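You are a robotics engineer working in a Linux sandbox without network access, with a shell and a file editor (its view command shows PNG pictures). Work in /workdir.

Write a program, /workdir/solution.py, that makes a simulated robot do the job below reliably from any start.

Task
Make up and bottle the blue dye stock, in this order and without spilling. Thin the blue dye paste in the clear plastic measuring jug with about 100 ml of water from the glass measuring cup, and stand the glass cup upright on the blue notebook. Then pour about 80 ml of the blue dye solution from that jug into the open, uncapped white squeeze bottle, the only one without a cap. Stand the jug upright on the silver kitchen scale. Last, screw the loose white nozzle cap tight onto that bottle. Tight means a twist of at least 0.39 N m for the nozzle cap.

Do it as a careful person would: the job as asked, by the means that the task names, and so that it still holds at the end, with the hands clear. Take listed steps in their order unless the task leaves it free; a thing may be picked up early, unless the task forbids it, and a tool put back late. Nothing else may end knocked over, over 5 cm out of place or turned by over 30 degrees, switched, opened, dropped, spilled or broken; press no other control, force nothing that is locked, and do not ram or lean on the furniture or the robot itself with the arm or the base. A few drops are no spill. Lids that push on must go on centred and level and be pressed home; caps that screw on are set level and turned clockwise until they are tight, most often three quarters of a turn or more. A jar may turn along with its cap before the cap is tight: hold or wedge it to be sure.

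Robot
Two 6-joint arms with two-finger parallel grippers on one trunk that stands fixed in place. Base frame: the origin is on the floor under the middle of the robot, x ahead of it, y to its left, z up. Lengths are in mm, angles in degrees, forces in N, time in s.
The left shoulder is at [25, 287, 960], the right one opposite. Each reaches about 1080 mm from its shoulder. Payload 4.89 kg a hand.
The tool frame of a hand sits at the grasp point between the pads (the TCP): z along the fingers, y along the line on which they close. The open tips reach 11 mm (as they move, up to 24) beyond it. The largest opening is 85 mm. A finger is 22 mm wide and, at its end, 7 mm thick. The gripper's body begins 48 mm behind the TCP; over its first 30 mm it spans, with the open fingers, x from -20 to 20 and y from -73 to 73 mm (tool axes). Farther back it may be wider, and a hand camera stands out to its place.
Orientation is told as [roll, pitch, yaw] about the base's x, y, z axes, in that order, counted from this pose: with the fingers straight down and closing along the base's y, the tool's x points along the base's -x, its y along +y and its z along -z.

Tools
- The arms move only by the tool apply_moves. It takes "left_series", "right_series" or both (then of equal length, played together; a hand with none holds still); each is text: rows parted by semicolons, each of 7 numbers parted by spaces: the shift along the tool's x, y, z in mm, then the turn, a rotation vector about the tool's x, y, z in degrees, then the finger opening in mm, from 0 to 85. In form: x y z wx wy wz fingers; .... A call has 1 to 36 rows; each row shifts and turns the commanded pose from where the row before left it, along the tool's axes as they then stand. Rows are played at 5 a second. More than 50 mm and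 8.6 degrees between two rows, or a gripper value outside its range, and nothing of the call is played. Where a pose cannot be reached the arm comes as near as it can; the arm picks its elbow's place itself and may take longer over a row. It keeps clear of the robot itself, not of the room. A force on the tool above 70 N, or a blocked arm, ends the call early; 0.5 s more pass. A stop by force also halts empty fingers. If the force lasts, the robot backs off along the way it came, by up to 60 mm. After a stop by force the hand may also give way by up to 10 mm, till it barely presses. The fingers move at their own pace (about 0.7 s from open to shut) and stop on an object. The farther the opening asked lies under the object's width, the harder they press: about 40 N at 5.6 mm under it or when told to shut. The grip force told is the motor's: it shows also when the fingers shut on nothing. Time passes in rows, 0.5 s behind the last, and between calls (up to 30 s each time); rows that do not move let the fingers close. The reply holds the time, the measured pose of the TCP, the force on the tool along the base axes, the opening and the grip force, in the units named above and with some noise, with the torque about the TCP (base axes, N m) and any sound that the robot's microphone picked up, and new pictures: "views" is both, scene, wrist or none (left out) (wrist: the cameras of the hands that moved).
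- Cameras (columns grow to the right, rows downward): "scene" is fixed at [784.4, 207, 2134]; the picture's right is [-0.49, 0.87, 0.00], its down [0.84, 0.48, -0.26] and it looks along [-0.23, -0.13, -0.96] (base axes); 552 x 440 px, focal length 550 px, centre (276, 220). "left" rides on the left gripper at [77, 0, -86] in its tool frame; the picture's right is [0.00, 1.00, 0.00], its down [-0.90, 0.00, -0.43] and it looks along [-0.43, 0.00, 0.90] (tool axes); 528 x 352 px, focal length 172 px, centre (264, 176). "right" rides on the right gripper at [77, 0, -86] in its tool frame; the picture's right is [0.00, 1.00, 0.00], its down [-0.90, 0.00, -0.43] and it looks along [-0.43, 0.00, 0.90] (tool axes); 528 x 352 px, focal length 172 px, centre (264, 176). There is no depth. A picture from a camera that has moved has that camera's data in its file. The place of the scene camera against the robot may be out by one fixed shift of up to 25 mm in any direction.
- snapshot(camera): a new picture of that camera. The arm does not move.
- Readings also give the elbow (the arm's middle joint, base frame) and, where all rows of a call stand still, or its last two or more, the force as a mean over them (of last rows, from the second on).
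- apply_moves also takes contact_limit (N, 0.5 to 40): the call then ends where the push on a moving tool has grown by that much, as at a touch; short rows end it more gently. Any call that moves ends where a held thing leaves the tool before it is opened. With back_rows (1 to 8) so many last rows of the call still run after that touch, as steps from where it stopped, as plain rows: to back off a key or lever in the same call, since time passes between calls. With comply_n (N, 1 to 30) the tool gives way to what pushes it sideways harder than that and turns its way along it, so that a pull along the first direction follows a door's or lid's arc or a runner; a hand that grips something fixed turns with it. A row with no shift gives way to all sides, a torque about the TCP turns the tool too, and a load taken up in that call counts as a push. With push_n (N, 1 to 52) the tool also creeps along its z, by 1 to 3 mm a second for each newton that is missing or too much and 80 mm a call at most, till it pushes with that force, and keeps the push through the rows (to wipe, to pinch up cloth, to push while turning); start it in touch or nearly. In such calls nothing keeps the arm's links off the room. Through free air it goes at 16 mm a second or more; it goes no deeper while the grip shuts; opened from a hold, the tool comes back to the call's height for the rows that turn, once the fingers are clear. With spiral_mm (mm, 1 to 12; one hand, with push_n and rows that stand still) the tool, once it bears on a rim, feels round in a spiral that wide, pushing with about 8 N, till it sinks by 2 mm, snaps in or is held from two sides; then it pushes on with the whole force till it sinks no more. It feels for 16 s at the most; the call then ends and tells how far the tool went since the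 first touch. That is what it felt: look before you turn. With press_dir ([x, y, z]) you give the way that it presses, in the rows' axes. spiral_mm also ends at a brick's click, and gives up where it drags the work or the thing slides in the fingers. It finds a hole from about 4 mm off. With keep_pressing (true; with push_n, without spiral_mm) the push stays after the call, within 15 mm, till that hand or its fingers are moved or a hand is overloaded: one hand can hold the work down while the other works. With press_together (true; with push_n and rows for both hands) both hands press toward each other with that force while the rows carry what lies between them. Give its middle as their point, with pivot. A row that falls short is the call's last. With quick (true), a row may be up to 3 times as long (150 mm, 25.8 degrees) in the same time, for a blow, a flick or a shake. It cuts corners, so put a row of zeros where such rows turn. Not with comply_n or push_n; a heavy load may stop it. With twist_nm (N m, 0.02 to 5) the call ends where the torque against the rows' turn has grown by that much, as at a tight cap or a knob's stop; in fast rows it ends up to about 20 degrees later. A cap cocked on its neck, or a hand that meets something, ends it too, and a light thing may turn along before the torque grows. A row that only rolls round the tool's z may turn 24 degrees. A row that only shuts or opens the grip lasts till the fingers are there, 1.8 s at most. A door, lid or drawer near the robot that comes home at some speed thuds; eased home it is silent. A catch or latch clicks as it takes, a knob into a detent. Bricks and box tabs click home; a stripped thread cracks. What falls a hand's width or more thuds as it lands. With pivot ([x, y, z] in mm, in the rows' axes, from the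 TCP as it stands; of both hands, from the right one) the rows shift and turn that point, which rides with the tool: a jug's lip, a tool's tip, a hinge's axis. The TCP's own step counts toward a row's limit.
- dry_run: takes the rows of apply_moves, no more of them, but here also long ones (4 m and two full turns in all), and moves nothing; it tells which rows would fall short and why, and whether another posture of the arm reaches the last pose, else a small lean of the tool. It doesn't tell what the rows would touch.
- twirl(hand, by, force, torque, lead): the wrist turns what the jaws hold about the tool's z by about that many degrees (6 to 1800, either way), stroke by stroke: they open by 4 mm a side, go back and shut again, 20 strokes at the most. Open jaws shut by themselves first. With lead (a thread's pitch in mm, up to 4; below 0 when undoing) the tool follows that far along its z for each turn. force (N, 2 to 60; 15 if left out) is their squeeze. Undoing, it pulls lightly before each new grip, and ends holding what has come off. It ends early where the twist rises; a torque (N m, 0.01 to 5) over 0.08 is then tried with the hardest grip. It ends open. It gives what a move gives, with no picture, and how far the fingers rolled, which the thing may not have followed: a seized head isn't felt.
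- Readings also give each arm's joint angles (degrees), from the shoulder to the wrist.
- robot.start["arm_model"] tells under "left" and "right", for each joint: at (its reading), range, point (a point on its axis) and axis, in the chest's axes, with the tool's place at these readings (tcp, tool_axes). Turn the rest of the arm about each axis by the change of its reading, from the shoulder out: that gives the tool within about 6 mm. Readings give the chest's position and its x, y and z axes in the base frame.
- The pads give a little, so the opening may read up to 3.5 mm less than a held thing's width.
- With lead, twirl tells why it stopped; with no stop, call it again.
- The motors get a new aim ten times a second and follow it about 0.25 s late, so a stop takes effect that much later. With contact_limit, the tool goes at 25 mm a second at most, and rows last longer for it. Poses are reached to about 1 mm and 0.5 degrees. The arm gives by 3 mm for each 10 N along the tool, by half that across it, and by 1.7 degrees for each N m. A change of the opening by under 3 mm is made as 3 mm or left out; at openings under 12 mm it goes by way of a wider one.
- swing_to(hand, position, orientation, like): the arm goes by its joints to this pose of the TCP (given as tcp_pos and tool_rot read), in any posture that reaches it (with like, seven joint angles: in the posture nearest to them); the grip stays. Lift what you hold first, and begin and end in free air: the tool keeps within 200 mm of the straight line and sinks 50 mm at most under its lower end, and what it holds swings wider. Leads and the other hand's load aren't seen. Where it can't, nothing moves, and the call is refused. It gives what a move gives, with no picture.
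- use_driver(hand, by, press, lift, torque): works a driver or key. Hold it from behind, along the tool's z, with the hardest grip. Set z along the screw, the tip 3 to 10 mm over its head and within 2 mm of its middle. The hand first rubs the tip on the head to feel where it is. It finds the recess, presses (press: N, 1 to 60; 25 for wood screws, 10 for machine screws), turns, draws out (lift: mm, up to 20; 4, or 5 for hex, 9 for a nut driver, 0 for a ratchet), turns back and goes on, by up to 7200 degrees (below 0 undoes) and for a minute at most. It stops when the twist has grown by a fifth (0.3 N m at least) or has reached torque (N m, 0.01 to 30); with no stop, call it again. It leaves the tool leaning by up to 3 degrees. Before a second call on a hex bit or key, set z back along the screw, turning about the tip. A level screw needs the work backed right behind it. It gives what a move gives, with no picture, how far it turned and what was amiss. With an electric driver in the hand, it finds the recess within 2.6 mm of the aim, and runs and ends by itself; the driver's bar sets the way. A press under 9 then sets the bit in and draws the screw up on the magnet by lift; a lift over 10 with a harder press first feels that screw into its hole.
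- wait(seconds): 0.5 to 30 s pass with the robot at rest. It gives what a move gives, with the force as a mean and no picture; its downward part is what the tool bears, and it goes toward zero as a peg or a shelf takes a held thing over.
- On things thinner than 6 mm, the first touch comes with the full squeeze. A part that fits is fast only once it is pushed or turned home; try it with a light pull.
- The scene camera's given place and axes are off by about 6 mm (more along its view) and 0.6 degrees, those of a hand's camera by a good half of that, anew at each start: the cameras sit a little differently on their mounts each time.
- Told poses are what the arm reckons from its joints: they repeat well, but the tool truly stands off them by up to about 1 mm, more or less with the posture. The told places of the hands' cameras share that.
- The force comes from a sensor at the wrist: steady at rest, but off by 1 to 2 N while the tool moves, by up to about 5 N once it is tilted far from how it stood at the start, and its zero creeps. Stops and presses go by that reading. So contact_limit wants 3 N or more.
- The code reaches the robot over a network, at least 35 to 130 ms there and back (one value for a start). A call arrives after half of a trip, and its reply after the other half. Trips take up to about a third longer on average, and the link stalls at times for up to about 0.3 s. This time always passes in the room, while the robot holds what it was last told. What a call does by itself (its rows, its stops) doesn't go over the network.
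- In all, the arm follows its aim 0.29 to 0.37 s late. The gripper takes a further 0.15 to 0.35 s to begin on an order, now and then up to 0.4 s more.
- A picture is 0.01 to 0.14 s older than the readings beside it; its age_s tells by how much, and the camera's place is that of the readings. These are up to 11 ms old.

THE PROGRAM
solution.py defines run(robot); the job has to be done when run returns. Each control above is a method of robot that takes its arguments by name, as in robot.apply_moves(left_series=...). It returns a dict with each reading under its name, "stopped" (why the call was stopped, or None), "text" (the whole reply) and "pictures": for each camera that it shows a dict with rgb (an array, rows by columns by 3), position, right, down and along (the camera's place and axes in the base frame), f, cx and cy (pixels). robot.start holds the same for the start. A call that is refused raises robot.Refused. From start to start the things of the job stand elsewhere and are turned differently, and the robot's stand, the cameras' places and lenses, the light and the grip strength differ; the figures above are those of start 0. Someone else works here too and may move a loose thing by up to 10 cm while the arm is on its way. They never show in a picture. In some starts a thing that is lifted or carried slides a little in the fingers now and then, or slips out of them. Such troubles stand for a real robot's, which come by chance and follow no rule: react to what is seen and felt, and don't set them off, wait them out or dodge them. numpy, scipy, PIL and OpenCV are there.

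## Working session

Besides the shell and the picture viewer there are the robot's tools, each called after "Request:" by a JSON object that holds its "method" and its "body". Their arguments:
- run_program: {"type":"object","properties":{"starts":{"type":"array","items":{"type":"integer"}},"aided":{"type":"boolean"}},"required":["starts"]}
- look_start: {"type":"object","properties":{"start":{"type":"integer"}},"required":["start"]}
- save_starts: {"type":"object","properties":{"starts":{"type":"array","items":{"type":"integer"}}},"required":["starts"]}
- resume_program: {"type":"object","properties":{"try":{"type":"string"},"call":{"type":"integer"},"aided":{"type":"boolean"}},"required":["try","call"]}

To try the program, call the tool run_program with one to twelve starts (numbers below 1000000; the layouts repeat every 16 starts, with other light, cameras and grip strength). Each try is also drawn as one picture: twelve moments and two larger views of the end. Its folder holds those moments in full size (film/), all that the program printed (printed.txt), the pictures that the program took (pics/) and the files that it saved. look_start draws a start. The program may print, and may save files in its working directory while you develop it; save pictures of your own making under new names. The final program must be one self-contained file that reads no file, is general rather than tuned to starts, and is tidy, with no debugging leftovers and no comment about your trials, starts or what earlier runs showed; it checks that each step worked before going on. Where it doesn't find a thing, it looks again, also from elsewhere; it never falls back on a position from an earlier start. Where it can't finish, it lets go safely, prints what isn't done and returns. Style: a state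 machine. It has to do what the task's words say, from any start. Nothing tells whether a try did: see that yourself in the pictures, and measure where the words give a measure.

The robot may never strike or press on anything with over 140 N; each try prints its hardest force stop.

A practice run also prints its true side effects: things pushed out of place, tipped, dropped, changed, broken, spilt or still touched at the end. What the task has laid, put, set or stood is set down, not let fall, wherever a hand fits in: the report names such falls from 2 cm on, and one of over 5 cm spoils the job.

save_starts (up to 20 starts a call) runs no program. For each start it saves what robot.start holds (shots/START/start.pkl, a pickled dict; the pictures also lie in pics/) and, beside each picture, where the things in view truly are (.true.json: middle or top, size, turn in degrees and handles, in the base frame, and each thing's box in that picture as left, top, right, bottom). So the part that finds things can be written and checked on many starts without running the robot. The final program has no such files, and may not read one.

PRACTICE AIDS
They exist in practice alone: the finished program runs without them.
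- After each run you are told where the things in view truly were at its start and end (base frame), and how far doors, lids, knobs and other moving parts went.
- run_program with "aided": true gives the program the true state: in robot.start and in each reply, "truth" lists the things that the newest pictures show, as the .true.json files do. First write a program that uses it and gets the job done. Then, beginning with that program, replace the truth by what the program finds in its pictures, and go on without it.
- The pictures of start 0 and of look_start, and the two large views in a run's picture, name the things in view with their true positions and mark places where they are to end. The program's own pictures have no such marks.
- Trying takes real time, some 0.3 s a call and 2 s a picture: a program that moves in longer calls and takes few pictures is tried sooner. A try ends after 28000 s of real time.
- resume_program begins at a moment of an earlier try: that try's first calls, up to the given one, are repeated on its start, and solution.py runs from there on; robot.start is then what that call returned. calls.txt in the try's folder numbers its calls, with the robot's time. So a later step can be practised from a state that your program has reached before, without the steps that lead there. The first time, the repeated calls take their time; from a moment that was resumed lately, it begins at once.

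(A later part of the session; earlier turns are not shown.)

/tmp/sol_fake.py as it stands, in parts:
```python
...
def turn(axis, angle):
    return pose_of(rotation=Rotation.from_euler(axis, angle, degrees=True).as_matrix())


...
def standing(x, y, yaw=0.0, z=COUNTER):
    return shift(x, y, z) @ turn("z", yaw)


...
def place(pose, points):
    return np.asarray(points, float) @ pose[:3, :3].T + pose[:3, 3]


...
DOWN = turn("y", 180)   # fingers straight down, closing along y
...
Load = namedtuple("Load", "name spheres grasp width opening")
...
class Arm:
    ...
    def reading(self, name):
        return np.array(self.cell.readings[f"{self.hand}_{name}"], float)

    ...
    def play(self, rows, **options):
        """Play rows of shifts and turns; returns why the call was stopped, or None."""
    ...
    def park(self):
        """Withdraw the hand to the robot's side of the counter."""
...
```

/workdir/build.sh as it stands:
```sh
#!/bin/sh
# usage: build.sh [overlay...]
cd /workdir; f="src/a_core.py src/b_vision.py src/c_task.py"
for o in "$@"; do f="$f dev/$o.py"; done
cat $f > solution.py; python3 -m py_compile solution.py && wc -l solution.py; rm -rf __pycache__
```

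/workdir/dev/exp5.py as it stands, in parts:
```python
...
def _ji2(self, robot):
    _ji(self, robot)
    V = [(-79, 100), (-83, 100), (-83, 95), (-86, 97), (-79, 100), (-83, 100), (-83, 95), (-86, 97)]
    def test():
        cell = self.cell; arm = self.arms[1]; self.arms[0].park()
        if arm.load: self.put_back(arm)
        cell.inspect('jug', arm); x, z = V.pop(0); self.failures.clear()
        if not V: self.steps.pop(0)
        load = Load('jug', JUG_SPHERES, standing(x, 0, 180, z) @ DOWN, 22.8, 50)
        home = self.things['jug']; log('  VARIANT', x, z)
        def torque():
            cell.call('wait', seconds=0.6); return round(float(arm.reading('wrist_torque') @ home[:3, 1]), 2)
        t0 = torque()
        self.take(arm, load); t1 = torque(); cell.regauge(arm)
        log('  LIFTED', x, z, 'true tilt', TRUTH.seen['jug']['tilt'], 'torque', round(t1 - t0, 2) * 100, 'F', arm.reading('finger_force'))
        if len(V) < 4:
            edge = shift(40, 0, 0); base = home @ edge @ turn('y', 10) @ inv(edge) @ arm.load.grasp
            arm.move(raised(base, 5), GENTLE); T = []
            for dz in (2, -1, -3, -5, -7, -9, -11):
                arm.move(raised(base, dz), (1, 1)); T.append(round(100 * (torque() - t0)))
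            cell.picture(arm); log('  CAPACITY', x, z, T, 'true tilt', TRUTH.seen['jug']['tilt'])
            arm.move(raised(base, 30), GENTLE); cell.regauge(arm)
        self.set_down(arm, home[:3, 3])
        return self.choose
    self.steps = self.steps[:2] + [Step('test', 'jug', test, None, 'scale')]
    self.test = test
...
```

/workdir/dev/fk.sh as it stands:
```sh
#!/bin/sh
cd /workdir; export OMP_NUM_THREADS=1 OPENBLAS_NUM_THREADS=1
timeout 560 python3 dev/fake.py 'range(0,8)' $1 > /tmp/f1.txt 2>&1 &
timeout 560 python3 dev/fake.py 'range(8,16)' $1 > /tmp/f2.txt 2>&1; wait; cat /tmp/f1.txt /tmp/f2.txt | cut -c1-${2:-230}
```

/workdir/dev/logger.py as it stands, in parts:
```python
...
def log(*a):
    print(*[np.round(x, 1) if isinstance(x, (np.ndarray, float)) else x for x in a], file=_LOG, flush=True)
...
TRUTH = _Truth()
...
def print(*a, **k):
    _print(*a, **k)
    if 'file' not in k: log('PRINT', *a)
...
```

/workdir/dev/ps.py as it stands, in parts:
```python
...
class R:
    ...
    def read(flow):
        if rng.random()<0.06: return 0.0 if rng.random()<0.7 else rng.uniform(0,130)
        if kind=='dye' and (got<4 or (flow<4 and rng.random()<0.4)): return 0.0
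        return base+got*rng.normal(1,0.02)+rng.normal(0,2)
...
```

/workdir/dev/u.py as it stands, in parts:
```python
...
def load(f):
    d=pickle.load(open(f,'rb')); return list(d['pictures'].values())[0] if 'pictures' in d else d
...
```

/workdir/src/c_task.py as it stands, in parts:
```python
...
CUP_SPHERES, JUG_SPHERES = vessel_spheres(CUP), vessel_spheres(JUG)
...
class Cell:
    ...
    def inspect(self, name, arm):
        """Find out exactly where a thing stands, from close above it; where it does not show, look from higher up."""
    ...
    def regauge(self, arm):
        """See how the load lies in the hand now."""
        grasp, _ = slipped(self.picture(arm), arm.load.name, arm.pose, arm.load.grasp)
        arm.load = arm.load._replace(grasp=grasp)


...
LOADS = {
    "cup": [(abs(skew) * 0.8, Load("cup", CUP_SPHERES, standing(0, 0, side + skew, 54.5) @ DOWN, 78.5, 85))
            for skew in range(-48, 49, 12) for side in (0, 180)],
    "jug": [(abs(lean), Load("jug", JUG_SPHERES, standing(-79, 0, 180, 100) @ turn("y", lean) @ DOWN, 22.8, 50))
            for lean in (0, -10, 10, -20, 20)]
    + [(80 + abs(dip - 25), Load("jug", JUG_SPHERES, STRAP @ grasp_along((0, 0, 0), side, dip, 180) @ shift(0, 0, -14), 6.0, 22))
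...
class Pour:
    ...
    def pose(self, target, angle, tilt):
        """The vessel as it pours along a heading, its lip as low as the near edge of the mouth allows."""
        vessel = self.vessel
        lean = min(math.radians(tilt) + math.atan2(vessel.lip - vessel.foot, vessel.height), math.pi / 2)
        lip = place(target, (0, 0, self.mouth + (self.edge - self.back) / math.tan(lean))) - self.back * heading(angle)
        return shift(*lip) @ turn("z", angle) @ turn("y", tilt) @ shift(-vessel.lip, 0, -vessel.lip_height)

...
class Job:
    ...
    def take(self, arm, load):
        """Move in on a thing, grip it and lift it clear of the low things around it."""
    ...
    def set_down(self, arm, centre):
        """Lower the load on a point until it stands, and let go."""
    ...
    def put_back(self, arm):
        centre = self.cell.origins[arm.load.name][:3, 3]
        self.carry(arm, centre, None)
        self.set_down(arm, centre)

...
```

Request:
{"method": "run_program", "body": {"starts": [84,80,92,66], "aided": true}}

```text
start 84: the program ran to its end; ended at 540 s after 334 calls; force stops 0; side effects: none; picture: runs/026_start84/film.png
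truly, at the start (base frame, mm): glass measuring cup middle [698.0, 277.0, 943.0], turned 104.0 degrees; plastic measuring jug middle [615.0, -111.0, 956.0], turned -149.0 degrees; notebook middle [680.0, 430.0, 906.0], turned -90.0 degrees; squeeze bottle middle [749.0, 115.0, 981.0], turned -25.0 degrees; kitchen scale pan top [698.0, -410.0, 918.0], turned -90.0 degrees; blue-handled spoon middle [612.0, 105.0, 906.0], turned 73.0 degrees; ringed tablespoon measure middle [648.0, -56.0, 905.0], turned 166.0 degrees
truly, at the end (base frame, mm): glass measuring cup middle [678.0, 417.0, 956.0], turned 75.0 degrees; plastic measuring jug middle [619.0, -110.0, 956.0], turned -154.0 degrees; notebook middle [680.0, 430.0, 906.0], turned -90.0 degrees; squeeze bottle middle [749.0, 115.0, 981.0], turned -25.0 degrees; kitchen scale pan top [698.0, -410.0, 918.0], turned -90.0 degrees; kitchen scale tare button middle [594.0, -465.0, 919.0], slid to -0.0 (shut 0.0, open 2.0); kitchen scale middle [680.0, -410.0, 909.0], turned -90.0 degrees
truly, parts that move: upper box flap turns from -30 (shut) to 168 (open) degrees: 0 at the start, 0 to 0 on the way, 0 at the end; near side box flap turns from -178 (shut) to 20 (open) degrees: 0 at the start, 0 to 0 on the way, 0 at the end; kitchen scale tare button slides from 0 (shut) to 2 (open) mm: -0 at the start, -0 to -0 on the way, -0 at the end; eighth-teaspoon measure turns from -70 (shut) to 70 (open) degrees: -0 at the start, -0 to -0 on the way, 0 at the end; spoon ring turns from -40 (shut) to 40 (open) degrees: -0 at the start, -0.4 to -0 on the way, -0.4 at the end; propping box flap turns from -200 (shut) to 0 (open) degrees: 0 at the start, 0 to 0 on the way, 0 at the end; far side box flap turns from -20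 (shut) to 185 (open) degrees: -0 at the start, -0 to -0 on the way, -0 at the end
done

start 80: the program ran to its end; ended at 516 s after 308 calls; force stops 0; side effects: none; picture: runs/026_start80/film.png
truly, at the start (base frame, mm): glass measuring cup middle [675.0, 285.0, 943.0], turned -177.0 degrees; plastic measuring jug middle [565.0, -61.0, 956.0], turned -149.0 degrees; notebook middle [606.0, 467.0, 906.0], turned 51.0 degrees; squeeze bottle middle [718.0, 93.0, 981.0], turned -86.0 degrees; kitchen scale pan top [648.0, -360.0, 918.0], turned -90.0 degrees
truly, at the end (base frame, mm): glass measuring cup middle [594.0, 469.0, 956.0], turned 0.0 degrees; plastic measuring jug middle [577.0, -59.0, 956.0], turned -154.0 degrees; notebook middle [606.0, 467.0, 906.0], turned 51.0 degrees; squeeze bottle middle [718.0, 93.0, 981.0], turned -86.0 degrees; kitchen scale pan top [648.0, -360.0, 918.0], turned -90.0 degrees; kitchen scale tare button middle [544.0, -415.0, 919.0], slid to -0.0 (shut 0.0, open 2.0); kitchen scale middle [630.0, -360.0, 909.0], turned -90.0 degrees; blue-handled spoon middle [562.0, 155.0, 906.0], turned 73.0 degrees
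truly, parts that move: upper box flap turns from -30 (shut) to 168 (open) degrees: 0 at the start, 0 to 0 on the way, 0 at the end; near side box flap turns from -178 (shut) to 20 (open) degrees: 0 at the start, 0 to 0 on the way, 0 at the end; kitchen scale tare button slides from 0 (shut) to 2 (open) mm: -0 at the start, -0 to -0 on the way, -0 at the end; dial turns from 0 (shut) to 355 (open) degrees: 0 at the start, 0 to 0 on the way, 0 at the end; spoon ring turns from -40 (shut) to 40 (open) degrees: -0 at the start, -0.4 to -0 on the way, -0.4 at the end; eighth-teaspoon measure turns from -70 (shut) to 70 (open) degrees: -0 at the start, -0 to -0 on the way, 0 at the end; far side box flap turns from -20 (shut) to 185 (open) degrees: -0 at the start, -0 to -0 on the way, -0 at the end
test: the jug slipped out of the right hand
done

start 92: the program ran to its end; ended at 566 s after 335 calls; force stops 0; side effects: none; picture: runs/026_start92/film.png
truly, at the start (base frame, mm): glass measuring cup middle [680.0, 304.0, 943.0], turned 172.0 degrees; plastic measuring jug middle [565.0, -61.0, 956.0], turned -149.0 degrees; notebook middle [630.0, 480.0, 906.0], turned -90.0 degrees; squeeze bottle middle [799.0, 54.0, 981.0], turned 24.0 degrees; kitchen scale pan top [648.0, -360.0, 918.0], turned -90.0 degrees; blue-handled spoon middle [562.0, 155.0, 906.0], turned 73.0 degrees
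truly, at the end (base frame, mm): glass measuring cup middle [628.0, 466.0, 956.0], turned 77.0 degrees; plastic measuring jug middle [548.0, -72.0, 956.0], turned -155.0 degrees; notebook middle [630.0, 480.0, 906.0], turned -90.0 degrees; squeeze bottle middle [799.0, 54.0, 981.0], turned 24.0 degrees; kitchen scale pan top [648.0, -360.0, 918.0], turned -90.0 degrees; kitchen scale tare button middle [544.0, -415.0, 919.0], slid to -0.0 (shut 0.0, open 2.0); kitchen scale middle [630.0, -360.0, 909.0], turned -90.0 degrees; blue-handled spoon middle [562.0, 155.0, 906.0], turned 73.0 degrees
truly, parts that move: upper box flap turns from -30 (shut) to 168 (open) degrees: 0 at the start, 0 to 0 on the way, 0 at the end; near side box flap turns from -178 (shut) to 20 (open) degrees: 0 at the start, 0 to 0 on the way, 0 at the end; kitchen scale tare button slides from 0 (shut) to 2 (open) mm: -0 at the start, -0 to -0 on the way, -0 at the end; dial turns from 0 (shut) to 355 (open) degrees: 0 at the start, 0 to 0 on the way, 0 at the end; spoon ring turns from -40 (shut) to 40 (open) degrees: -0 at the start, -0.4 to -0 on the way, -0.4 at the end; eighth-teaspoon measure turns from -70 (shut) to 70 (open) degrees: -0 at the start, -0 to -0 on the way, 0 at the end; propping box flap turns from -200 (shut) to 0 (open) degrees: 0 at the start, 0 to 0 on the way, 0 at the end; far side box flap turns from -20 (shut) to 185 (open) degrees: -0 at the start, -0 to -0 on the way, -0 at the end
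done

start 66: the program ran to its end; ended at 581 s after 332 calls; force stops 0; side effects: none; picture: runs/026_start66/film.png
truly, at the start (base frame, mm): glass measuring cup middle [661.0, 261.0, 943.0], turned 89.0 degrees; plastic measuring jug middle [565.0, -111.0, 956.0], turned -149.0 degrees; notebook middle [630.0, 430.0, 906.0], turned -90.0 degrees; squeeze bottle middle [740.0, 165.0, 981.0], turned -88.0 degrees; kitchen scale pan top [648.0, -410.0, 918.0], turned -90.0 degrees
truly, at the end (base frame, mm): glass measuring cup middle [634.0, 418.0, 956.0], turned 109.0 degrees; plastic measuring jug middle [586.0, -101.0, 956.0], turned -148.0 degrees; notebook middle [630.0, 430.0, 906.0], turned -90.0 degrees; squeeze bottle middle [740.0, 165.0, 981.0], turned -88.0 degrees; kitchen scale pan top [648.0, -410.0, 918.0], turned -90.0 degrees; kitchen scale tare button middle [544.0, -465.0, 919.0], slid to -0.0 (shut 0.0, open 2.0); kitchen scale middle [630.0, -410.0, 909.0], turned -90.0 degrees
truly, parts that move: upper box flap turns from -30 (shut) to 168 (open) degrees: 0 at the start, 0 to 0 on the way, 0 at the end; far side box flap turns from -20 (shut) to 185 (open) degrees: -0 at the start, -0 to -0 on the way, -0 at the end; near side box flap turns from -178 (shut) to 20 (open) degrees: 0 at the start, 0 to 0 on the way, 0 at the end; kitchen scale tare button slides from 0 (shut) to 2 (open) mm: -0 at the start, -0 to -0 on the way, -0 at the end; spoon ring turns from -40 (shut) to 40 (open) degrees: -0 at the start, -1 to -0 on the way, -0.7 at the end; eighth-teaspoon measure turns from -70 (shut) to 70 (open) degrees: -0 at the start, -0 to 1.6 on the way, 1.6 at the end; propping box flap turns from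 -200 (shut) to 0 (open) degrees: 0 at the start, 0 to 0 on the way, 0 at the end
done
```

```bash
cd /workdir; for d in runs/026*; do echo "## $d"; grep -E "LIFTED|CAPACITY|left the|HELD.*(cup|jug)|pour |MOVED.*jug.*" $d/log.txt | sed 's/ F \[.*//' | awk '/HELD/{ if ($4=="cup") print; next} /MOVED/{next} /pour jug/{printf "%s:%s ", $4,$6; next} {print}' | cut -c1-170; done
```

```text
## runs/026_start66
== pour call 24 t 86.7 cpu 35.1
  HELD call 35 cup err [-2.2 -0.7  1.6  2. ] tilt 22.0 z 1036.3 w 79.3
30.0:0.0 38.0:1.2 44.0:12.2 49.2:29.6   HELD call 54 cup err [-0.7 -0.6  0.2  0.2] tilt 53.8 z 1037.0 w 79.3
53.7:59.0 58.0:74.7 61.5:85.3 63.2:92.1 64.1:94.8 64.9:98.8   HELD call 80 cup err [ 1.3 -1.2 -0.9 -1.8] tilt 23.8 z 1017.1 w 79.3
  HELD call 83 cup err [ 1.  -1.2 -1.2  1.7] tilt 0.3 z 1004.3 w 79.3
  LIFTED -79 100 true tilt 23 torque -2.0 F 24.2
  LIFTED -83 100 true tilt 23 torque 13.0 F 23.7
  LIFTED -83 95 true tilt 26 torque 12.0 F 23.6
  LIFTED -86 97 true tilt 10 torque 25.0 F 23.8
  LIFTED -79 100 true tilt 24 torque 9.0 F 23.8
  CAPACITY -79 100 [19, 23, 0, -10, -2, 3, 0] true tilt 11
  LIFTED -83 100 true tilt 2 torque 19.0 F 24.0
  CAPACITY -83 100 [1, -11, -7, 0, 14, 3, 2] true tilt 5
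  LIFTED -83 95 true tilt 0 torque 14.0 F 23.9
  CAPACITY -83 95 [16, 21, -7, -5, -6, -13, -5] true tilt 4
  LIFTED -86 97 true tilt 26 torque 18.0 F 23.8
  CAPACITY -86 97 [26, 26, -4, 0, -4, 6, 3] true tilt 12
## runs/026_start80
== pour call 25 t 85.2 cpu 33.5
  HELD call 26 cup err [-1.9 -0.7  1.5 -0.3] tilt 0.3 z 965.5 w 78.8
30.0:0.0 38.0:0.0 44.0:12.4 49.2:23.7 53.6:52.1 58.0:75.9 61.8:86.8 63.5:92.2 64.4:96.3   HELD call 75 cup err [ 1.5  0.4 -0.6 -2.1] tilt 65.1 z 1046.4 w 78.5
65.2:99.1   HELD call 84 cup err [ 1.5  0.4 -0.3  1.9] tilt 0.1 z 1052.3 w 78.5
  LIFTED -79 100 true tilt 0 torque -1.0 F 33.1
  LIFTED -83 100 true tilt 1 torque 15.0 F 32.5
  LIFTED -83 95 true tilt 0 torque 15.0 F 32.6
  LIFTED -86 97 true tilt 0 torque 16.0 F 33.2
  LIFTED -79 100 true tilt 0 torque 17.0 F 33.0
  CAPACITY -79 100 [11, 6, -16, -15, -17, -15, -13] true tilt 5
  LIFTED -83 100 true tilt 5 torque 11.0 F 32.9
  CAPACITY -83 100 [15, -1, -23, -13, -15, -19, -9] true tilt 6
  LIFTED -83 95 true tilt 0 torque 15.0 F 33.0
  CAPACITY -83 95 [5, -9, -20, -22, -22, -16, -22] true tilt 4
  call 304 test/take/move/follow/play stopped in row 10 (right hand): the held thing left the tool; the commanded pose is now the measured one [] [] [ 359.9  399.2 1200.2
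## runs/026_start84
  HELD call 24 cup err [ 2.4 -0.4  0.4 -0.1] tilt 0.1 z 967.6 w 78.3
== pour call 25 t 84.9 cpu 34.4
  HELD call 26 cup err [-0.3  0.   0.8 -0.8] tilt 0.8 z 966.4 w 78.3
  HELD call 32 cup err [ 0.2  0.8  3.2 -1. ] tilt 19.0 z 1061.4 w 77.9
30.0:0.0 38.0:0.0 44.0:14.7   HELD call 51 cup err [-2.5  0.4  3.6 -0.3] tilt 49.3 z 1033.5 w 77.9
49.2:43.6 53.7:56.4   HELD call 59 cup err [ 0.5 -0.2  1.  -1. ] tilt 58.0 z 1039.8 w 77.9
58.0:69.5 61.7:84.1 63.8:90.9 64.9:93.6 65.7:97.6   HELD call 85 cup err [1.7 0.3 1.7 1.6] tilt 0.4 z 1003.3 w 77.9
  LIFTED -79 100 true tilt 0 torque 17.0 F 28.6
  LIFTED -83 100 true tilt 0 torque 16.0 F 28.7
  LIFTED -83 95 true tilt 26 torque 9.0 F 28.7
  LIFTED -86 97 true tilt 0 torque 23.0 F 28.5
  LIFTED -79 100 true tilt 0 torque 5.0 F 28.7
  CAPACITY -79 100 [-3, -30, -27, -30, -32, -33, -28] true tilt 5
  LIFTED -83 100 true tilt 0 torque 17.0 F 28.7
  CAPACITY -83 100 [14, -15, -21, -14, -15, -15, -23] true tilt 5
  LIFTED -83 95 true tilt 0 torque 15.0 F 29.2
  CAPACITY -83 95 [9, -1, -12, -25, -23, -14, -19] true tilt 4
  LIFTED -86 97 true tilt 16 torque 13.0 F 29.1
  CAPACITY -86 97 [9, -10, 2, -11, -12, -3, 3] true tilt 10
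## runs/026_start92
== pour call 24 t 84.4 cpu 31.8
30.0:2.4   HELD call 42 cup err [-1.8  0.9  2.1  1.7] tilt 37.3 z 1028.6 w 78.5
37.4:2.4 43.4:9.8 48.7:46.3   HELD call 54 cup err [-0.6  0.2 -0.   0.7] tilt 53.3 z 1036.1 w 78.5
53.3:60.6 57.6:79.2 60.5:94.0   HELD call 66 cup err [ 1.   0.1  2.  -1.3] tilt 61.3 z 1042.6 w 78.5
61.4:92.6 62.1:92.6 62.8:94.0   HELD call 78 cup err [ 2.7 -1.3  1.  -2.8] tilt 63.8 z 1045.0 w 78.5
63.5:94.0 64.3:94.0   HELD call 90 cup err [0.  0.5 1.3 1. ] tilt 0.0 z 1002.7 w 78.5
  LIFTED -79 100 true tilt 0 torque 8.0 F 30.9
  LIFTED -83 100 true tilt 0 torque 5.0 F 30.8
  LIFTED -83 95 true tilt 6 torque 14.0 F 30.5
  LIFTED -86 97 true tilt 0 torque 19.0 F 30.7
  LIFTED -79 100 true tilt 0 torque 10.0 F 30.9
  CAPACITY -79 100 [9, 5, -6, -16, -20, -23, -17] true tilt 5
  LIFTED -83 100 true tilt 0 torque 20.0 F 30.6
  CAPACITY -83 100 [21, -11, -14, -8, -11, -9, -8] true tilt 5
  LIFTED -83 95 true tilt 0 torque 13.0 F 30.5
  CAPACITY -83 95 [9, 10, -10, -8, -9, -10, -8] true tilt 5
  LIFTED -86 97 true tilt 0 torque 18.0 F 30.9
  CAPACITY -86 97 [15, 3, -17, -10, -14, -9, -9] true tilt 5
```

```bash
cd /workdir; cat dev/fake.py; cat dev/exp3.py; grep -E "take|HELD|gauge|grip|pour " runs/02[01]_start13/log.txt | sed 's/ F \[.*//' | cut -c1-150 | head -60
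```

```text
"""kinematic stand-in for the robot: tests planning only. usage: fake.py starts [seed for moved things]"""
import sys, os, pickle, json, copy, io, contextlib, time
import numpy as np
src=''.join(open('/workdir/'+f).read() for f in ('src/a_core.py','src/b_vision.py','src/c_task.py'))
exec(compile(src,'sol','exec'))
open('/tmp/sol_fake.py','w').write(src)
NAMES={'glass measuring cup':'cup','plastic measuring jug':'jug','notebook':'notebook','kitchen scale pan':'scale','squeeze bottle':'bottle'}
def layout(s):
    T={}
    for t in json.load(open(f'/workdir/shots/{s}/pics/000_scene.true.json'))['things']:
        n=NAMES.get(t['name'])
        if not n: continue
        if n=='scale': T[n]=standing(*t['top'][:2],0)
        else: T[n]=standing(*(np.array(t['centre'][:2])+{'cup':12.2,'jug':17.5}.get(n,0)*heading(t['yaw'])[:2]),t['yaw'])
        if n=='jug': off=np.array(t['centre'][:2])-(565,-61)
    T['cap']=standing(*(off+(790,130))); O=[]
    for p in ((902,-31),(917,86),(907,269),(964,171),(978,62)): O+=bottle_posts(standing(*(off+p)),CAPPED_HEIGHT)
    for p in ((802,300),(826,377),(851,479),(829,525)): O.append(post(off+p,21,COUNTER+58))
    return T,O,off
def disturb(T,O,off,rng):
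    R={'cup':50,'jug':58,'bottle':28,'cap':21,'notebook':105,'scale':110}
    n=rng.choice(['cup','jug','bottle','cap'])
    for _ in range(500):
        p=shift(*(rng.uniform(40,100)*heading(rng.uniform(0,360))))@T[n]@turn('z',rng.uniform(-30,30))
        if p[0,3]<off[0]+505+40: continue
        if all(apart(p,T[k])>R[n]+R[k] for k in T if k!=n) and all(norm(p[:2,3]-o[:2])>R[n]+o[2]+3 for o in O):
            T[n]=p; return n
class Fake:
    class Refused(Exception): pass
    def __init__(s,start):
        s.start=pickle.load(open(f'/workdir/shots/{start}/start.pkl','rb')); s.r={k:v for k,v in s.start.items() if k!='pictures'}; s.rows=0; s.calls=0; s.mingap=(99,None)
    def put(s,h,T):
        s.r[h+'_tcp_pos']=T[:3,3]; s.r[h+'_tool_rot']=Rotation.from_matrix((T@inv(DOWN))[:3,:3]).as_euler('xyz',degrees=True)
        s.r[h+'_joint angles']=np.insert(posture(h,T[None])[0][0],2,0)
    def apply_moves(s,contact_limit=None,**kw):
        h='left' if 'left_series' in kw else 'right'; a=s.cell.arms[h]; T=a.pose; stopped=None
        rows=np.array([r.split() for r in kw[h+'_series'].split(';')],float); assert len(rows)<=36
        for r in rows:
            T=T@nudge(r); s.rows+=1
            if slack(posture(h,T[None])[0])[0]<-3: print('   UNREACHABLE',h,T[:3,3].round(),posture(h,T[None])[0].round())
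            if contact_limit and a.load:
                z=(T@inv(a.load.grasp))[2,3]
                if z<(900 if apart(T@inv(a.load.grasp),s.job.cell.origins[a.load.name])<3 else {'cup':913,'jug':918,'cap':1057}[a.load.name]): stopped='touch'; break
        s.calls+=1; s.put(h,T); o=rows[-1,6]
        s.r[h+'_grip_width']=49.7 if o==42 else o if o else a.load.width if a.load else {85:78.5,50:22.8,22:6,58:37.7}[a.spread]
        return dict(s.r,stopped=stopped)
    def snapshot(s,camera): return dict(pictures=s.start['pictures'],stopped=None)
    def wait(s,seconds): return dict(s.r,stopped=None)
    def twirl(s,**kw):
        s.tw=getattr(s,'tw',0)+1; return dict(s.r,**{'fingers rolled':10 if s.tw>3 else 140},stopped='the twist at the wrist rose to the torque asked for' if s.tw>3 else None)
def attempt(start,seed=None,verbose=False):
    T,O,off=layout(start); moved=disturb(T,O,off,np.random.default_rng(seed*16+start)) if seed is not None else None
    def survey(self,views):
        for a in self.arms.values(): self.overview(a,OVERVIEWS[0]+(OVERVIEWS[1] if start==0 else []))
        self.things.update(T); self.capped=[standing(*(off+p)) for p in ((902,-31),(917,86),(907,269),(964,171))]
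    Cell.survey=survey; Cell.spot=lambda self,name,arm,reach=0: self.things[name]; Cell.regauge=lambda self,arm: 0
    G=globals(); G['true_mount']=lambda v: NOMINAL_MOUNT; G['slipped']=lambda p,n,t,g: (g,1)
    r=Fake(start); job=Job(r); r.cell=job.cell; r.job=job; job.water.content=lambda p,t: 27+max(0,165-holds(CUP,max(1,tilt_of(job.cell.holder('cup').held_pose)))); job.dye.content=lambda p,t: max(0,127-holds(JUG,max(1,tilt_of(job.cell.holder('jug').held_pose)))); t=time.process_time()
    if os.path.exists('/workdir/dev/fake_hooks.py'): exec(open('/workdir/dev/fake_hooks.py').read(),globals(),dict(job=job,r=r))
    take=job.take
    def take2(arm,load): print('[',arm.hand[0],load.name,[i for i,(c,l) in enumerate(LOADS[load.name]) if l is load][0],end=']'); take(arm,load)
    job.take=take2
    out=io.StringIO()
    with contextlib.redirect_stdout(out): job.run()
    print(start,seed,moved,moved and T[moved][:2,3].round(),'rows',r.rows,'calls',r.calls,'cpu',round(time.process_time()-t,1),out.getvalue().strip().replace('\n',' | ')[:400],flush=True)
if __name__=='__main__':
    for seed in (eval(sys.argv[2]) if len(sys.argv)>2 else [None]):
        for s in eval(sys.argv[1]): attempt(s,seed)


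LOADS['jug'][:] = LOADS['jug'][5:]
_ct, _X = Job.can_turn, {}
def can_turn(self, arm, bottle):
    return _ct(self, arm, bottle) and bottle[0, 3] < _X.setdefault('x', bottle[0, 3]) - 32
Job.can_turn = can_turn
def run(robot):
  try:
    job = Job(robot); _restore(job, STATE); job.dye.stock = 125; job.run()
  except Exception: log(traceback.format_exc())
STATE = '/workdir/runs/022_start73/state_092_fetch.pk'
runs/020_start13/log.txt:  grip (38.1, 38.3) (49.3, 29.9)
runs/020_start13/log.txt:  HELD call 205 cap err [-2.2 -1.3  0.5  0.6] tilt 0.4 z 1080.5 w 38.1
runs/020_start13/log.txt:  gauge 4 cap 0.64 [ 0.  0.  0. -0.  0. -0.]
runs/020_start13/log.txt:  gauge 5 cap 0.65 [ 0.  0.  0. -0.  0. -0.]
runs/020_start13/log.txt:  gauge 6 cap 0.63 [ 0.  0.  0. -0.  0. -0.]
runs/020_start13/log.txt:  gauge 7 cap 0.65 [ 0.  0.  0. -0.  0. -0.]
runs/020_start13/log.txt:  grip (57.9, 0.0) (49.3, 29.4)
runs/020_start13/log.txt:  grip (57.0, 0.1) (49.3, 30.4)
runs/020_start13/log.txt:  grip (57.0, 0.0) (49.3, 30.3)
runs/020_start13/log.txt:== take_cap_off call 230 t 482.5 cpu 8.8
runs/020_start13/log.txt:  grip (57.0, 0.0) (49.3, 30.8)
runs/020_start13/log.txt:  call 238 take_cap_off/twist_cap/twist_cap it has come off its thread and is still held [] [] [ 769.1   98.4 1082.4] [767.8 
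runs/020_start13/log.txt:  grip (57.9, 0.0) (49.3, 29.5)
runs/020_start13/log.txt:  MOVED call 240 take_cap_off/twist_cap cap [ 769.   97. 1072.    0.] -> [7.680e+02 9.600e+01 1.074e+03 1.000e+00] -30.0
runs/020_start13/log.txt:  call 243 take_cap_off/twist_cap/twist_cap it has come off its thread and is still held [] [] [ 768.2   98.1 1081.9] [767.8 
runs/020_start13/log.txt:  grip (58.2, 0.1) (49.3, 29.9)
runs/020_start13/log.txt:  call 248 take_cap_off/twist_cap/twist_cap the twist at the wrist rose to the torque asked for [] [] [ 768.    99.  1076.1] 
runs/020_start13/log.txt:  grip (56.3, 0.1) (49.3, 29.4)
runs/020_start13/log.txt:  grip (37.8, 39.4) (49.3, 29.7)
runs/020_start13/log.txt:  call 252 take_cap_off/move/follow/play stopped in row 4 (left hand): the force on the tool changed by as much as was asked;
runs/020_start13/log.txt:PRINT take_cap_off: the cap is stuck before it is tight
runs/020_start13/log.txt:  grip (58.2, 0.0) (49.3, 29.9)
runs/020_start13/log.txt:  grip (85.1, 0.0) (50.6, 37.9)
runs/020_start13/log.txt:  grip (58.2, 0.1) (50.6, 38.0)
runs/020_start13/log.txt:  grip (58.2, 0.0) (50.6, 37.8)
runs/020_start13/log.txt:  grip (57.0, 0.1) (50.6, 37.7)
runs/020_start13/log.txt:  grip (57.0, 0.1) (50.6, 37.5)
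runs/020_start13/log.txt:  grip (84.8, 0.1) (50.6, 38.1)
runs/020_start13/log.txt:  grip (57.9, 0.1) (50.6, 38.0)
runs/020_start13/log.txt:  grip (57.0, 0.1) (50.6, 37.7)
runs/020_start13/log.txt:  grip (58.9, 0.0) (50.6, 37.7)
runs/020_start13/log.txt:  grip (58.9, 0.1) (50.6, 37.6)
runs/021_start13/log.txt:  grip (38.1, 38.2) (49.3, 26.9)
runs/021_start13/log.txt:  HELD call 205 cap err [-2.3 -1.3  0.4 -0.2] tilt 0.2 z 1080.6 w 38.1
runs/021_start13/log.txt:  gauge 4 cap 0.64 [ 0.  0.  0. -0.  0. -0.]
runs/021_start13/log.txt:  gauge 5 cap 0.65 [ 0.  0.  0. -0.  0. -0.]
runs/021_start13/log.txt:  gauge 6 cap 0.65 [ 0.  0.  0. -0.  0. -0.]
runs/021_start13/log.txt:  gauge 7 cap 0.66 [ 0.  0.  0. -0.  0. -0.]
runs/021_start13/log.txt:  grip (57.9, 0.1) (49.3, 26.4)
runs/021_start13/log.txt:  grip (57.0, 0.0) (49.3, 26.9)
runs/021_start13/log.txt:== take_cap_off call 225 t 476.0 cpu 8.3
runs/021_start13/log.txt:  grip (57.0, 0.0) (49.3, 26.8)
runs/021_start13/log.txt:  grip (57.0, 0.1) (49.3, 26.7)
runs/021_start13/log.txt:  call 235 take_cap_off/<genexpr>/twist_cap/twist_cap it has come off its thread and is still held [] [] [ 770.1   96.4 1082.
runs/021_start13/log.txt:  MOVED call 236 take_cap_off/<genexpr>/twist_cap cap [ 770.   95. 1072.    0.] -> [ 770.   95. 1078.    0.] -29.0
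runs/021_start13/log.txt:  grip (38.1, 38.8) (49.3, 26.8)
runs/021_start13/log.txt:PRINT take_cap_off: the cap did not run on the thread
runs/021_start13/log.txt:  grip (38.1, 39.0) (85.1, 0.1)
runs/021_start13/log.txt:  grip (38.1, 38.4) (49.3, 26.8)
runs/021_start13/log.txt:  HELD call 256 cap err [-0.7  1.4  2.1 -0.3] tilt 0.3 z 1107.9 w 38.1
runs/021_start13/log.txt:  gauge 15 cap 0.72 [-0.1 -0.   2.4 -0.2  0.7 -0.1]
runs/021_start13/log.txt:  HELD call 258 cap err [-1.1  1.2 -1.  -0.5] tilt 0.5 z 1082.1 w 38.1
runs/021_start13/log.txt:  gauge 16 cap 0.70 [ 0.  0.  0.  0. -0.  0.]
runs/021_start13/log.txt:  gauge 17 cap 0.70 [ 0.  0.  0.  0. -0.  0.]
runs/021_start13/log.txt:  gauge 18 cap 0.71 [ 0.  0.  0.  0. -0.  0.]
runs/021_start13/log.txt:  grip (57.9, 0.1) (49.3, 26.3)
runs/021_start13/log.txt:  grip (58.2, 0.0) (49.3, 27.1)
runs/021_start13/log.txt:  grip (57.0, 0.1) (49.3, 27.1)
runs/021_start13/log.txt:  grip (85.1, 0.1) (50.6, 38.4)
runs/021_start13/log.txt:  grip (58.2, 0.0) (50.6, 37.8)
```

```bash
cd /workdir; grep -E "take|HELD.*jug|gauge.*jug|grip|pour |confirm" runs/023_start73/log.txt | sed 's/ F \[.*//' | cut -c1-150 | head -40; ls dev/fake_hooks.py; cat > dev/fake_hooks.py <<'E'
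if len(LOADS['jug'])>6: LOADS['jug'][:]=LOADS['jug'][5:]
_lc=job.load_cost
def lc(arm,load,step,_lc=_lc):
    c=_lc(arm,load,step)
    if load.name=='jug' and np.isfinite(c): print(arm.hand[0]+str([i for i,(k,l) in enumerate(LOADS['jug']) if l is load][0])+':%.0f'%c,end=' ')
    return c
job.load_cost=lc
E
sh dev/fk.sh
```

```text
  take right jug [3]
  see 2 fetch/take/confirm jug  0.66 0.19 err [ 0.3 -0.7  1.3] 
  grip (85.1, 0.1) (5.9, 27.1)
  HELD call 107 jug err [-1.7 -4.4  0.7  0.8] tilt 0.2 z 967.3 w 5.9
  gauge 3 jug 0.79 [-1.4 -1.3 -3.4  0.1 -0.  -0.8]
== pour call 108 t 214.8 cpu 2.8
  HELD call 109 jug err [-0.5 -0.4 -0.1  0.2] tilt 0.8 z 968.4 w 5.9
  see 5 pour/confirm bottle  0.58 0.40 err [1.5 1.  0. ] 
  see 6 pour/confirm bottle  0.58 0.40 err [1.6 0.7 0. ] 
  pour bottle tilt 55.9 seen 0.0 poured 0.0 stock 125.0
  pour bottle tilt 59.1 seen 8.1 poured 8.0 stock 123.6
  pour bottle tilt 61.2 seen 15.4 poured 15.8 stock 101.7
  pour bottle tilt 63.5 seen 35.3 poured 36.6 stock 80.1
  pour bottle tilt 66.1 seen 51.6 poured 55.0 stock 58.4
  gauge 19 jug 0.74 [ 1.1 -1.1  0.7 -0.5  0.6 -1. ]
  HELD call 143 jug err [ 0.2 -1.5 -2.9  1.3] tilt 67.7 z 1087.9 w 5.9
  pour bottle tilt 67.7 seen 72.4 poured 70.2 stock 46.4
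  gauge 21 jug 0.76 [ 2.4 -0.2  0.4  0.2  1.1 -0.2]
  pour bottle tilt 68.7 seen 80.5 poured 79.0 stock 39.4
  HELD call 151 jug err [ 0.3 -3.3 -0.9  0.9] tilt 48.1 z 1080.4 w 5.9
  see 25 stand/scout/confirm scale  0.42 0.29 err [-5.5 -4.1 -1.6] 
  HELD call 158 jug err [ 0.1 -3.5 -5.7  0.9] tilt 0.1 z 948.8 w 5.9
  gauge 26 jug 0.54 [ 2.5 -0.2 -1.1 -0.   1.7 -0.1]
  HELD call 160 jug err [ 0.5 -4.2 -2.   1.7] tilt 0.3 z 930.0 w 5.9
  take left cap [9]
  see 30 fetch/take/confirm cap  0.58 0.25 err [0.5 0.6 0. ] 
  grip (38.1, 27.5) (85.1, 0.1)
  see 33 seat_cap/hold_bottle/confirm bottle  0.56 0.34 err [ 2.4 -0.2  0. ] 
  grip (37.6, 26.6) (50.8, 27.7)
  grip (57.6, 0.0) (50.8, 27.2)
  see 39 bring_in_reach/hold_bottle/confirm bottle  0.49 0.30 err [2.4 1.4 0. ] 
  grip (85.1, 0.1) (49.9, 27.5)
  grip (58.3, 0.1) (49.9, 27.0)
  grip (56.8, 0.0) (49.9, 26.8)
  grip (56.8, 0.0) (49.9, 26.4)
  grip (57.2, 0.1) (49.9, 27.4)
  grip (56.8, 0.0) (49.3, 24.4)
0 None None None rows 1288 calls 121 cpu 12.7 [ l cup 12]r1:121 r3:92 r5:89 l0:199 l2:114 l4:101 [ r jug 3][ l cap 65]done
1 None None None rows 1144 calls 113 cpu 8.2 [ l cup 8]r1:108 r3:91 r5:89 l0:217 l2:123 l4:105 [ r jug 3][ l cap 3]done
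2 None None None rows 1156 calls 113 cpu 8.8 [ l cup 8]r1:108 r3:91 r5:89 l0:184 l2:123 l4:105 [ r jug 3][ l cap 17]done
3 None None None rows 1240 calls 114 cpu 10.6 [ l cup 12]r1:143 r3:95 r4:120 r5:98 [ r jug 3][ l cap 81]done
4 None None None rows 1188 calls 116 cpu 12.2 [ l cup 8]r1:114 r3:90 r5:89 l0:200 l2:126 l4:118 [ r jug 3][ l cap 8]done
5 None None None rows 1161 calls 114 cpu 12.5 [ l cup 8]r1:108 r3:91 r5:89 l0:214 l2:123 l4:105 [ r jug 3][ l cap 42]done
6 None None None rows 1229 calls 120 cpu 15.4 [ l cup 2]r1:120 r3:91 r5:89 l0:183 l2:116 l4:106 [ r jug 3][ l cap 33]done
7 None None None rows 1250 calls 119 cpu 19.5 [ l cup 8]r1:125 r3:95 r4:153 r5:97 l0:261 l2:162 l4:223 [ r jug 3][ l cap 33]done
8 None None None rows 1239 calls 115 cpu 12.1 [ l cup 8]r1:114 r3:90 r5:89 l0:200 l2:126 l4:119 [ r jug 3][ l cap 65]done
9 None None None rows 1162 calls 116 cpu 10.3 [ l cup 8]r1:114 r3:90 r5:89 l0:200 l2:126 l4:118 [ r jug 3][ l cap 9]done
10 None None None rows 1161 calls 113 cpu 7.5 [ l cup 8]r1:121 r3:92 r5:89 l0:199 l2:114 l4:101 [ r jug 3][ l cap 23]done
11 None None None rows 1188 calls 116 cpu 12.2 [ l cup 8]r1:114 r3:90 r5:89 l0:200 l2:126 l4:118 [ r jug 3][ l cap 28]done
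12 None None None rows 1188 calls 111 cpu 15.1 [ l cup 4]r1:125 r3:106 r5:170 l0:193 l2:114 l4:103 [ r jug 3][ l cap 114]done
13 None None None rows 1179 calls 116 cpu 8.9 [ l cup 8]r1:114 r3:90 r5:89 l0:200 l2:126 l4:118 [ r jug 3][ l cap 2]done
14 None None None rows 1184 calls 113 cpu 8.3 [ l cup 8]r1:108 r3:91 r5:89 l0:217 l2:123 l4:105 [ r jug 3][ l cap 112]done
15 None None None rows 1183 calls 115 cpu 14.6 [ l cup 8]r1:114 r3:90 r5:89 l0:200 l2:126 l4:118 [ r jug 3][ l cap 30]donels: cannot access 'dev/fake_hooks.py': No such file or directory
```

View /workdir/runs/023_start73/film.png

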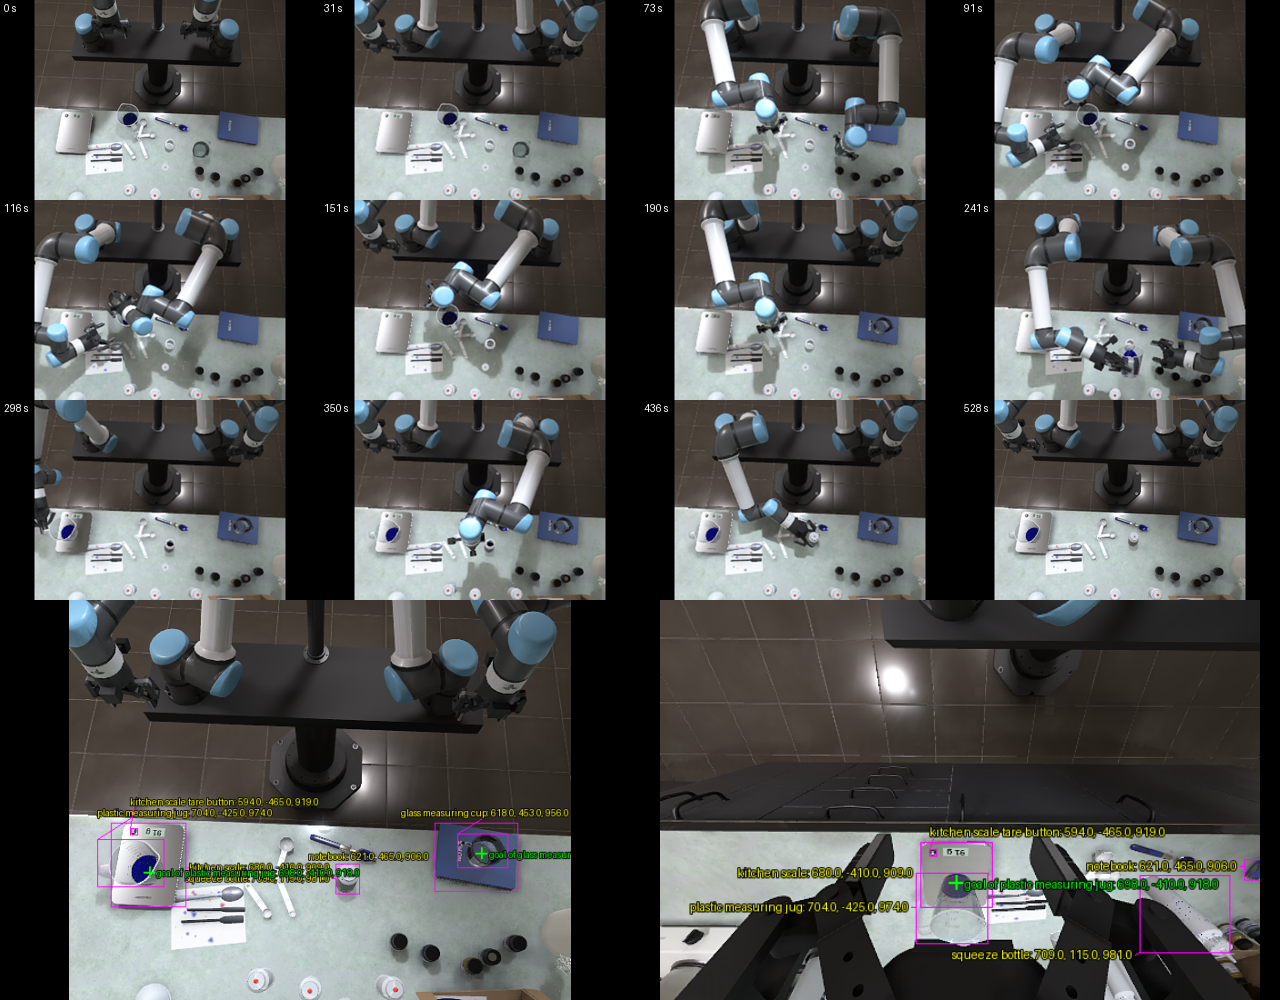

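```bash
cd /workdir; rm dev/fake_hooks.py; python3 - <<'E'
s=open('dev/exp5.py').read()
a=s.index('    V = ['); b=s.index('    self.steps = self.steps[:2]')
s=s[:a]+'''    top = lambda x, z, lean: Load('jug', JUG_SPHERES, standing(x, 0, 180, z) @ turn('y', lean) @ DOWN, 22.8, 50)
    V = [('side25', LOADS['jug'][8][1]), ('top66', top(-66, 100, 8)), ('side38', LOADS['jug'][10][1]), ('top66', top(-66, 100, 8)), ('top68', top(-68, 100, 8)), ('side25', LOADS['jug'][8][1]), ('top66', top(-66, 100, 8)), ('top68', top(-68, 100, 8))]
    def test():
        cell = self.cell; arm = self.arms[1]; self.arms[0].park()
        if arm.load: self.put_back(arm)
        cell.inspect('jug', arm); tag, load = V.pop(0); self.failures.clear()
        if not V: self.steps.pop(0)
        home = self.things['jug']; log('  VARIANT', tag)
        self.take(arm, load); t0 = TRUTH.seen['jug']['tilt']; c0 = TRUTH.seen['jug']['centre'] - place(arm.pose @ inv(load.grasp), (-17.5, 0, 56))
        up = arm.pose[2, :3] * 25
        arm.play([np.r_[k * up, 0, 0, 0] for k in (1, 1, -1, -1, 1, 1, -1, -1, 0)]); cell.regauge(arm)
        log('  LIFTED', tag, 'true tilt', t0, TRUTH.seen['jug']['tilt'], 'off', c0 @ home[:3, :3], (TRUTH.seen['jug']['centre'] - place(arm.pose @ inv(load.grasp), (-17.5, 0, 56))) @ home[:3, :3], 'F', arm.reading('finger_force'), arm.opening)
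        self.set_down(arm, home[:3, 3])
        return self.choose
'''+s[b:]
open('dev/exp6.py','w').write(s)
E
./build.sh logger exp6
```

```text
1693 solution.py
```

Request:
{"method": "run_program", "body": {"starts": [66,83,92], "aided": true}}

```text
start 66: the program ran to its end; ended at 500 s after 257 calls; force stops 0; side effects: none; picture: runs/027_start66/film.png
truly, at the start (base frame, mm): glass measuring cup middle [661.0, 261.0, 943.0], turned 89.0 degrees; plastic measuring jug middle [565.0, -111.0, 956.0], turned -149.0 degrees; notebook middle [630.0, 430.0, 906.0], turned -90.0 degrees; squeeze bottle middle [740.0, 165.0, 981.0], turned -88.0 degrees; kitchen scale pan top [648.0, -410.0, 918.0], turned -90.0 degrees
truly, at the end (base frame, mm): glass measuring cup middle [623.0, 414.0, 956.0], turned 47.0 degrees; plastic measuring jug middle [563.0, -115.0, 956.0], turned -153.0 degrees; notebook middle [630.0, 430.0, 906.0], turned -90.0 degrees; squeeze bottle middle [740.0, 165.0, 981.0], turned -88.0 degrees; kitchen scale pan top [648.0, -410.0, 918.0], turned -90.0 degrees; kitchen scale tare button middle [544.0, -465.0, 919.0], slid to -0.0 (shut 0.0, open 2.0); kitchen scale middle [630.0, -410.0, 909.0], turned -90.0 degrees
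truly, parts that move: upper box flap turns from -30 (shut) to 168 (open) degrees: 0 at the start, 0 to 0 on the way, 0 at the end; far side box flap turns from -20 (shut) to 185 (open) degrees: -0 at the start, -0 to -0 on the way, -0 at the end; near side box flap turns from -178 (shut) to 20 (open) degrees: 0 at the start, 0 to 0 on the way, 0 at the end; kitchen scale tare button slides from 0 (shut) to 2 (open) mm: -0 at the start, -0 to -0 on the way, -0 at the end; spoon ring turns from -40 (shut) to 40 (open) degrees: -0 at the start, -0.3 to -0 on the way, -0.3 at the end; eighth-teaspoon measure turns from -70 (shut) to 70 (open) degrees: -0 at the start, -0 to -0 on the way, 0 at the end; propping box flap turns from -200 (shut) to 0 (open) degrees: 0 at the start, 0 to 0 on the way, 0 at the end
test: the fingers met something on the way to the jug
done

start 83: the program ran to its end; ended at 521 s after 265 calls; force stops 0; side effects: none; picture: runs/027_start83/film.png
truly, at the start (base frame, mm): glass measuring cup middle [781.0, 150.0, 943.0], turned 99.0 degrees; plastic measuring jug middle [665.0, -161.0, 956.0], turned -149.0 degrees; notebook middle [696.0, 361.0, 906.0], turned 1.0 degrees; squeeze bottle middle [668.0, 205.0, 981.0], turned -137.0 degrees; kitchen scale pan top [748.0, -460.0, 918.0], turned -90.0 degrees
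truly, at the end (base frame, mm): glass measuring cup middle [690.0, 363.0, 956.0], turned -14.0 degrees; plastic measuring jug middle [656.0, -172.0, 956.0], turned -155.0 degrees; notebook middle [696.0, 361.0, 906.0], turned 0.0 degrees; squeeze bottle middle [668.0, 205.0, 981.0], turned -137.0 degrees; kitchen scale pan top [748.0, -460.0, 918.0], turned -90.0 degrees; kitchen scale tare button middle [644.0, -515.0, 919.0], slid to -0.0 (shut 0.0, open 2.0)
truly, parts that move: upper box flap turns from -30 (shut) to 168 (open) degrees: 0 at the start, 0 to 0 on the way, 0 at the end; far side box flap turns from -20 (shut) to 185 (open) degrees: -0 at the start, -0 to -0 on the way, -0 at the end; kitchen scale tare button slides from 0 (shut) to 2 (open) mm: -0 at the start, -0 to -0 on the way, -0 at the end; eighth-teaspoon measure turns from -70 (shut) to 70 (open) degrees: -0 at the start, -0 to -0 on the way, 0 at the end; near side box flap turns from -178 (shut) to 20 (open) degrees: 0 at the start, 0 to 0 on the way, 0 at the end; spoon ring turns from -40 (shut) to 40 (open) degrees: -0 at the start, -0.3 to -0 on the way, -0.3 at the end; propping box flap turns from -200 (shut) to 0 (open) degrees: 0 at the start, 0 to 0 on the way, 0 at the end
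done

start 92: the program ran to its end; ended at 500 s after 263 calls; force stops 0; side effects: none; picture: runs/027_start92/film.png
truly, at the start (base frame, mm): glass measuring cup middle [680.0, 304.0, 943.0], turned 172.0 degrees; plastic measuring jug middle [565.0, -61.0, 956.0], turned -149.0 degrees; notebook middle [630.0, 480.0, 906.0], turned -90.0 degrees; squeeze bottle middle [799.0, 54.0, 981.0], turned 24.0 degrees; kitchen scale pan top [648.0, -360.0, 918.0], turned -90.0 degrees; blue-handled spoon middle [562.0, 155.0, 906.0], turned 73.0 degrees
truly, at the end (base frame, mm): glass measuring cup middle [622.0, 465.0, 956.0], turned 59.0 degrees; plastic measuring jug middle [564.0, -63.0, 956.0], turned -146.0 degrees; notebook middle [630.0, 480.0, 906.0], turned -90.0 degrees; squeeze bottle middle [799.0, 54.0, 981.0], turned 24.0 degrees; kitchen scale pan top [648.0, -360.0, 918.0], turned -90.0 degrees; kitchen scale tare button middle [544.0, -415.0, 919.0], slid to -0.0 (shut 0.0, open 2.0); kitchen scale middle [630.0, -360.0, 909.0], turned -90.0 degrees; blue-handled spoon middle [562.0, 155.0, 906.0], turned 73.0 degrees
truly, parts that move: upper box flap turns from -30 (shut) to 168 (open) degrees: 0 at the start, 0 to 0 on the way, 0 at the end; near side box flap turns from -178 (shut) to 20 (open) degrees: 0 at the start, 0 to 0 on the way, 0 at the end; kitchen scale tare button slides from 0 (shut) to 2 (open) mm: -0 at the start, -0 to -0 on the way, -0 at the end; dial turns from 0 (shut) to 355 (open) degrees: 0 at the start, 0 to 0 on the way, 0 at the end; spoon ring turns from -40 (shut) to 40 (open) degrees: -0 at the start, -0.4 to -0 on the way, -0.4 at the end; eighth-teaspoon measure turns from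 -70 (shut) to 70 (open) degrees: -0 at the start, -0 to -0 on the way, 0 at the end; propping box flap turns from -200 (shut) to 0 (open) degrees: 0 at the start, 0 to 0 on the way, 0 at the end; far side box flap turns from -20 (shut) to 185 (open) degrees: -0 at the start, -0 to -0 on the way, -0 at the end
test: the fingers met something on the way to the jug
done
```

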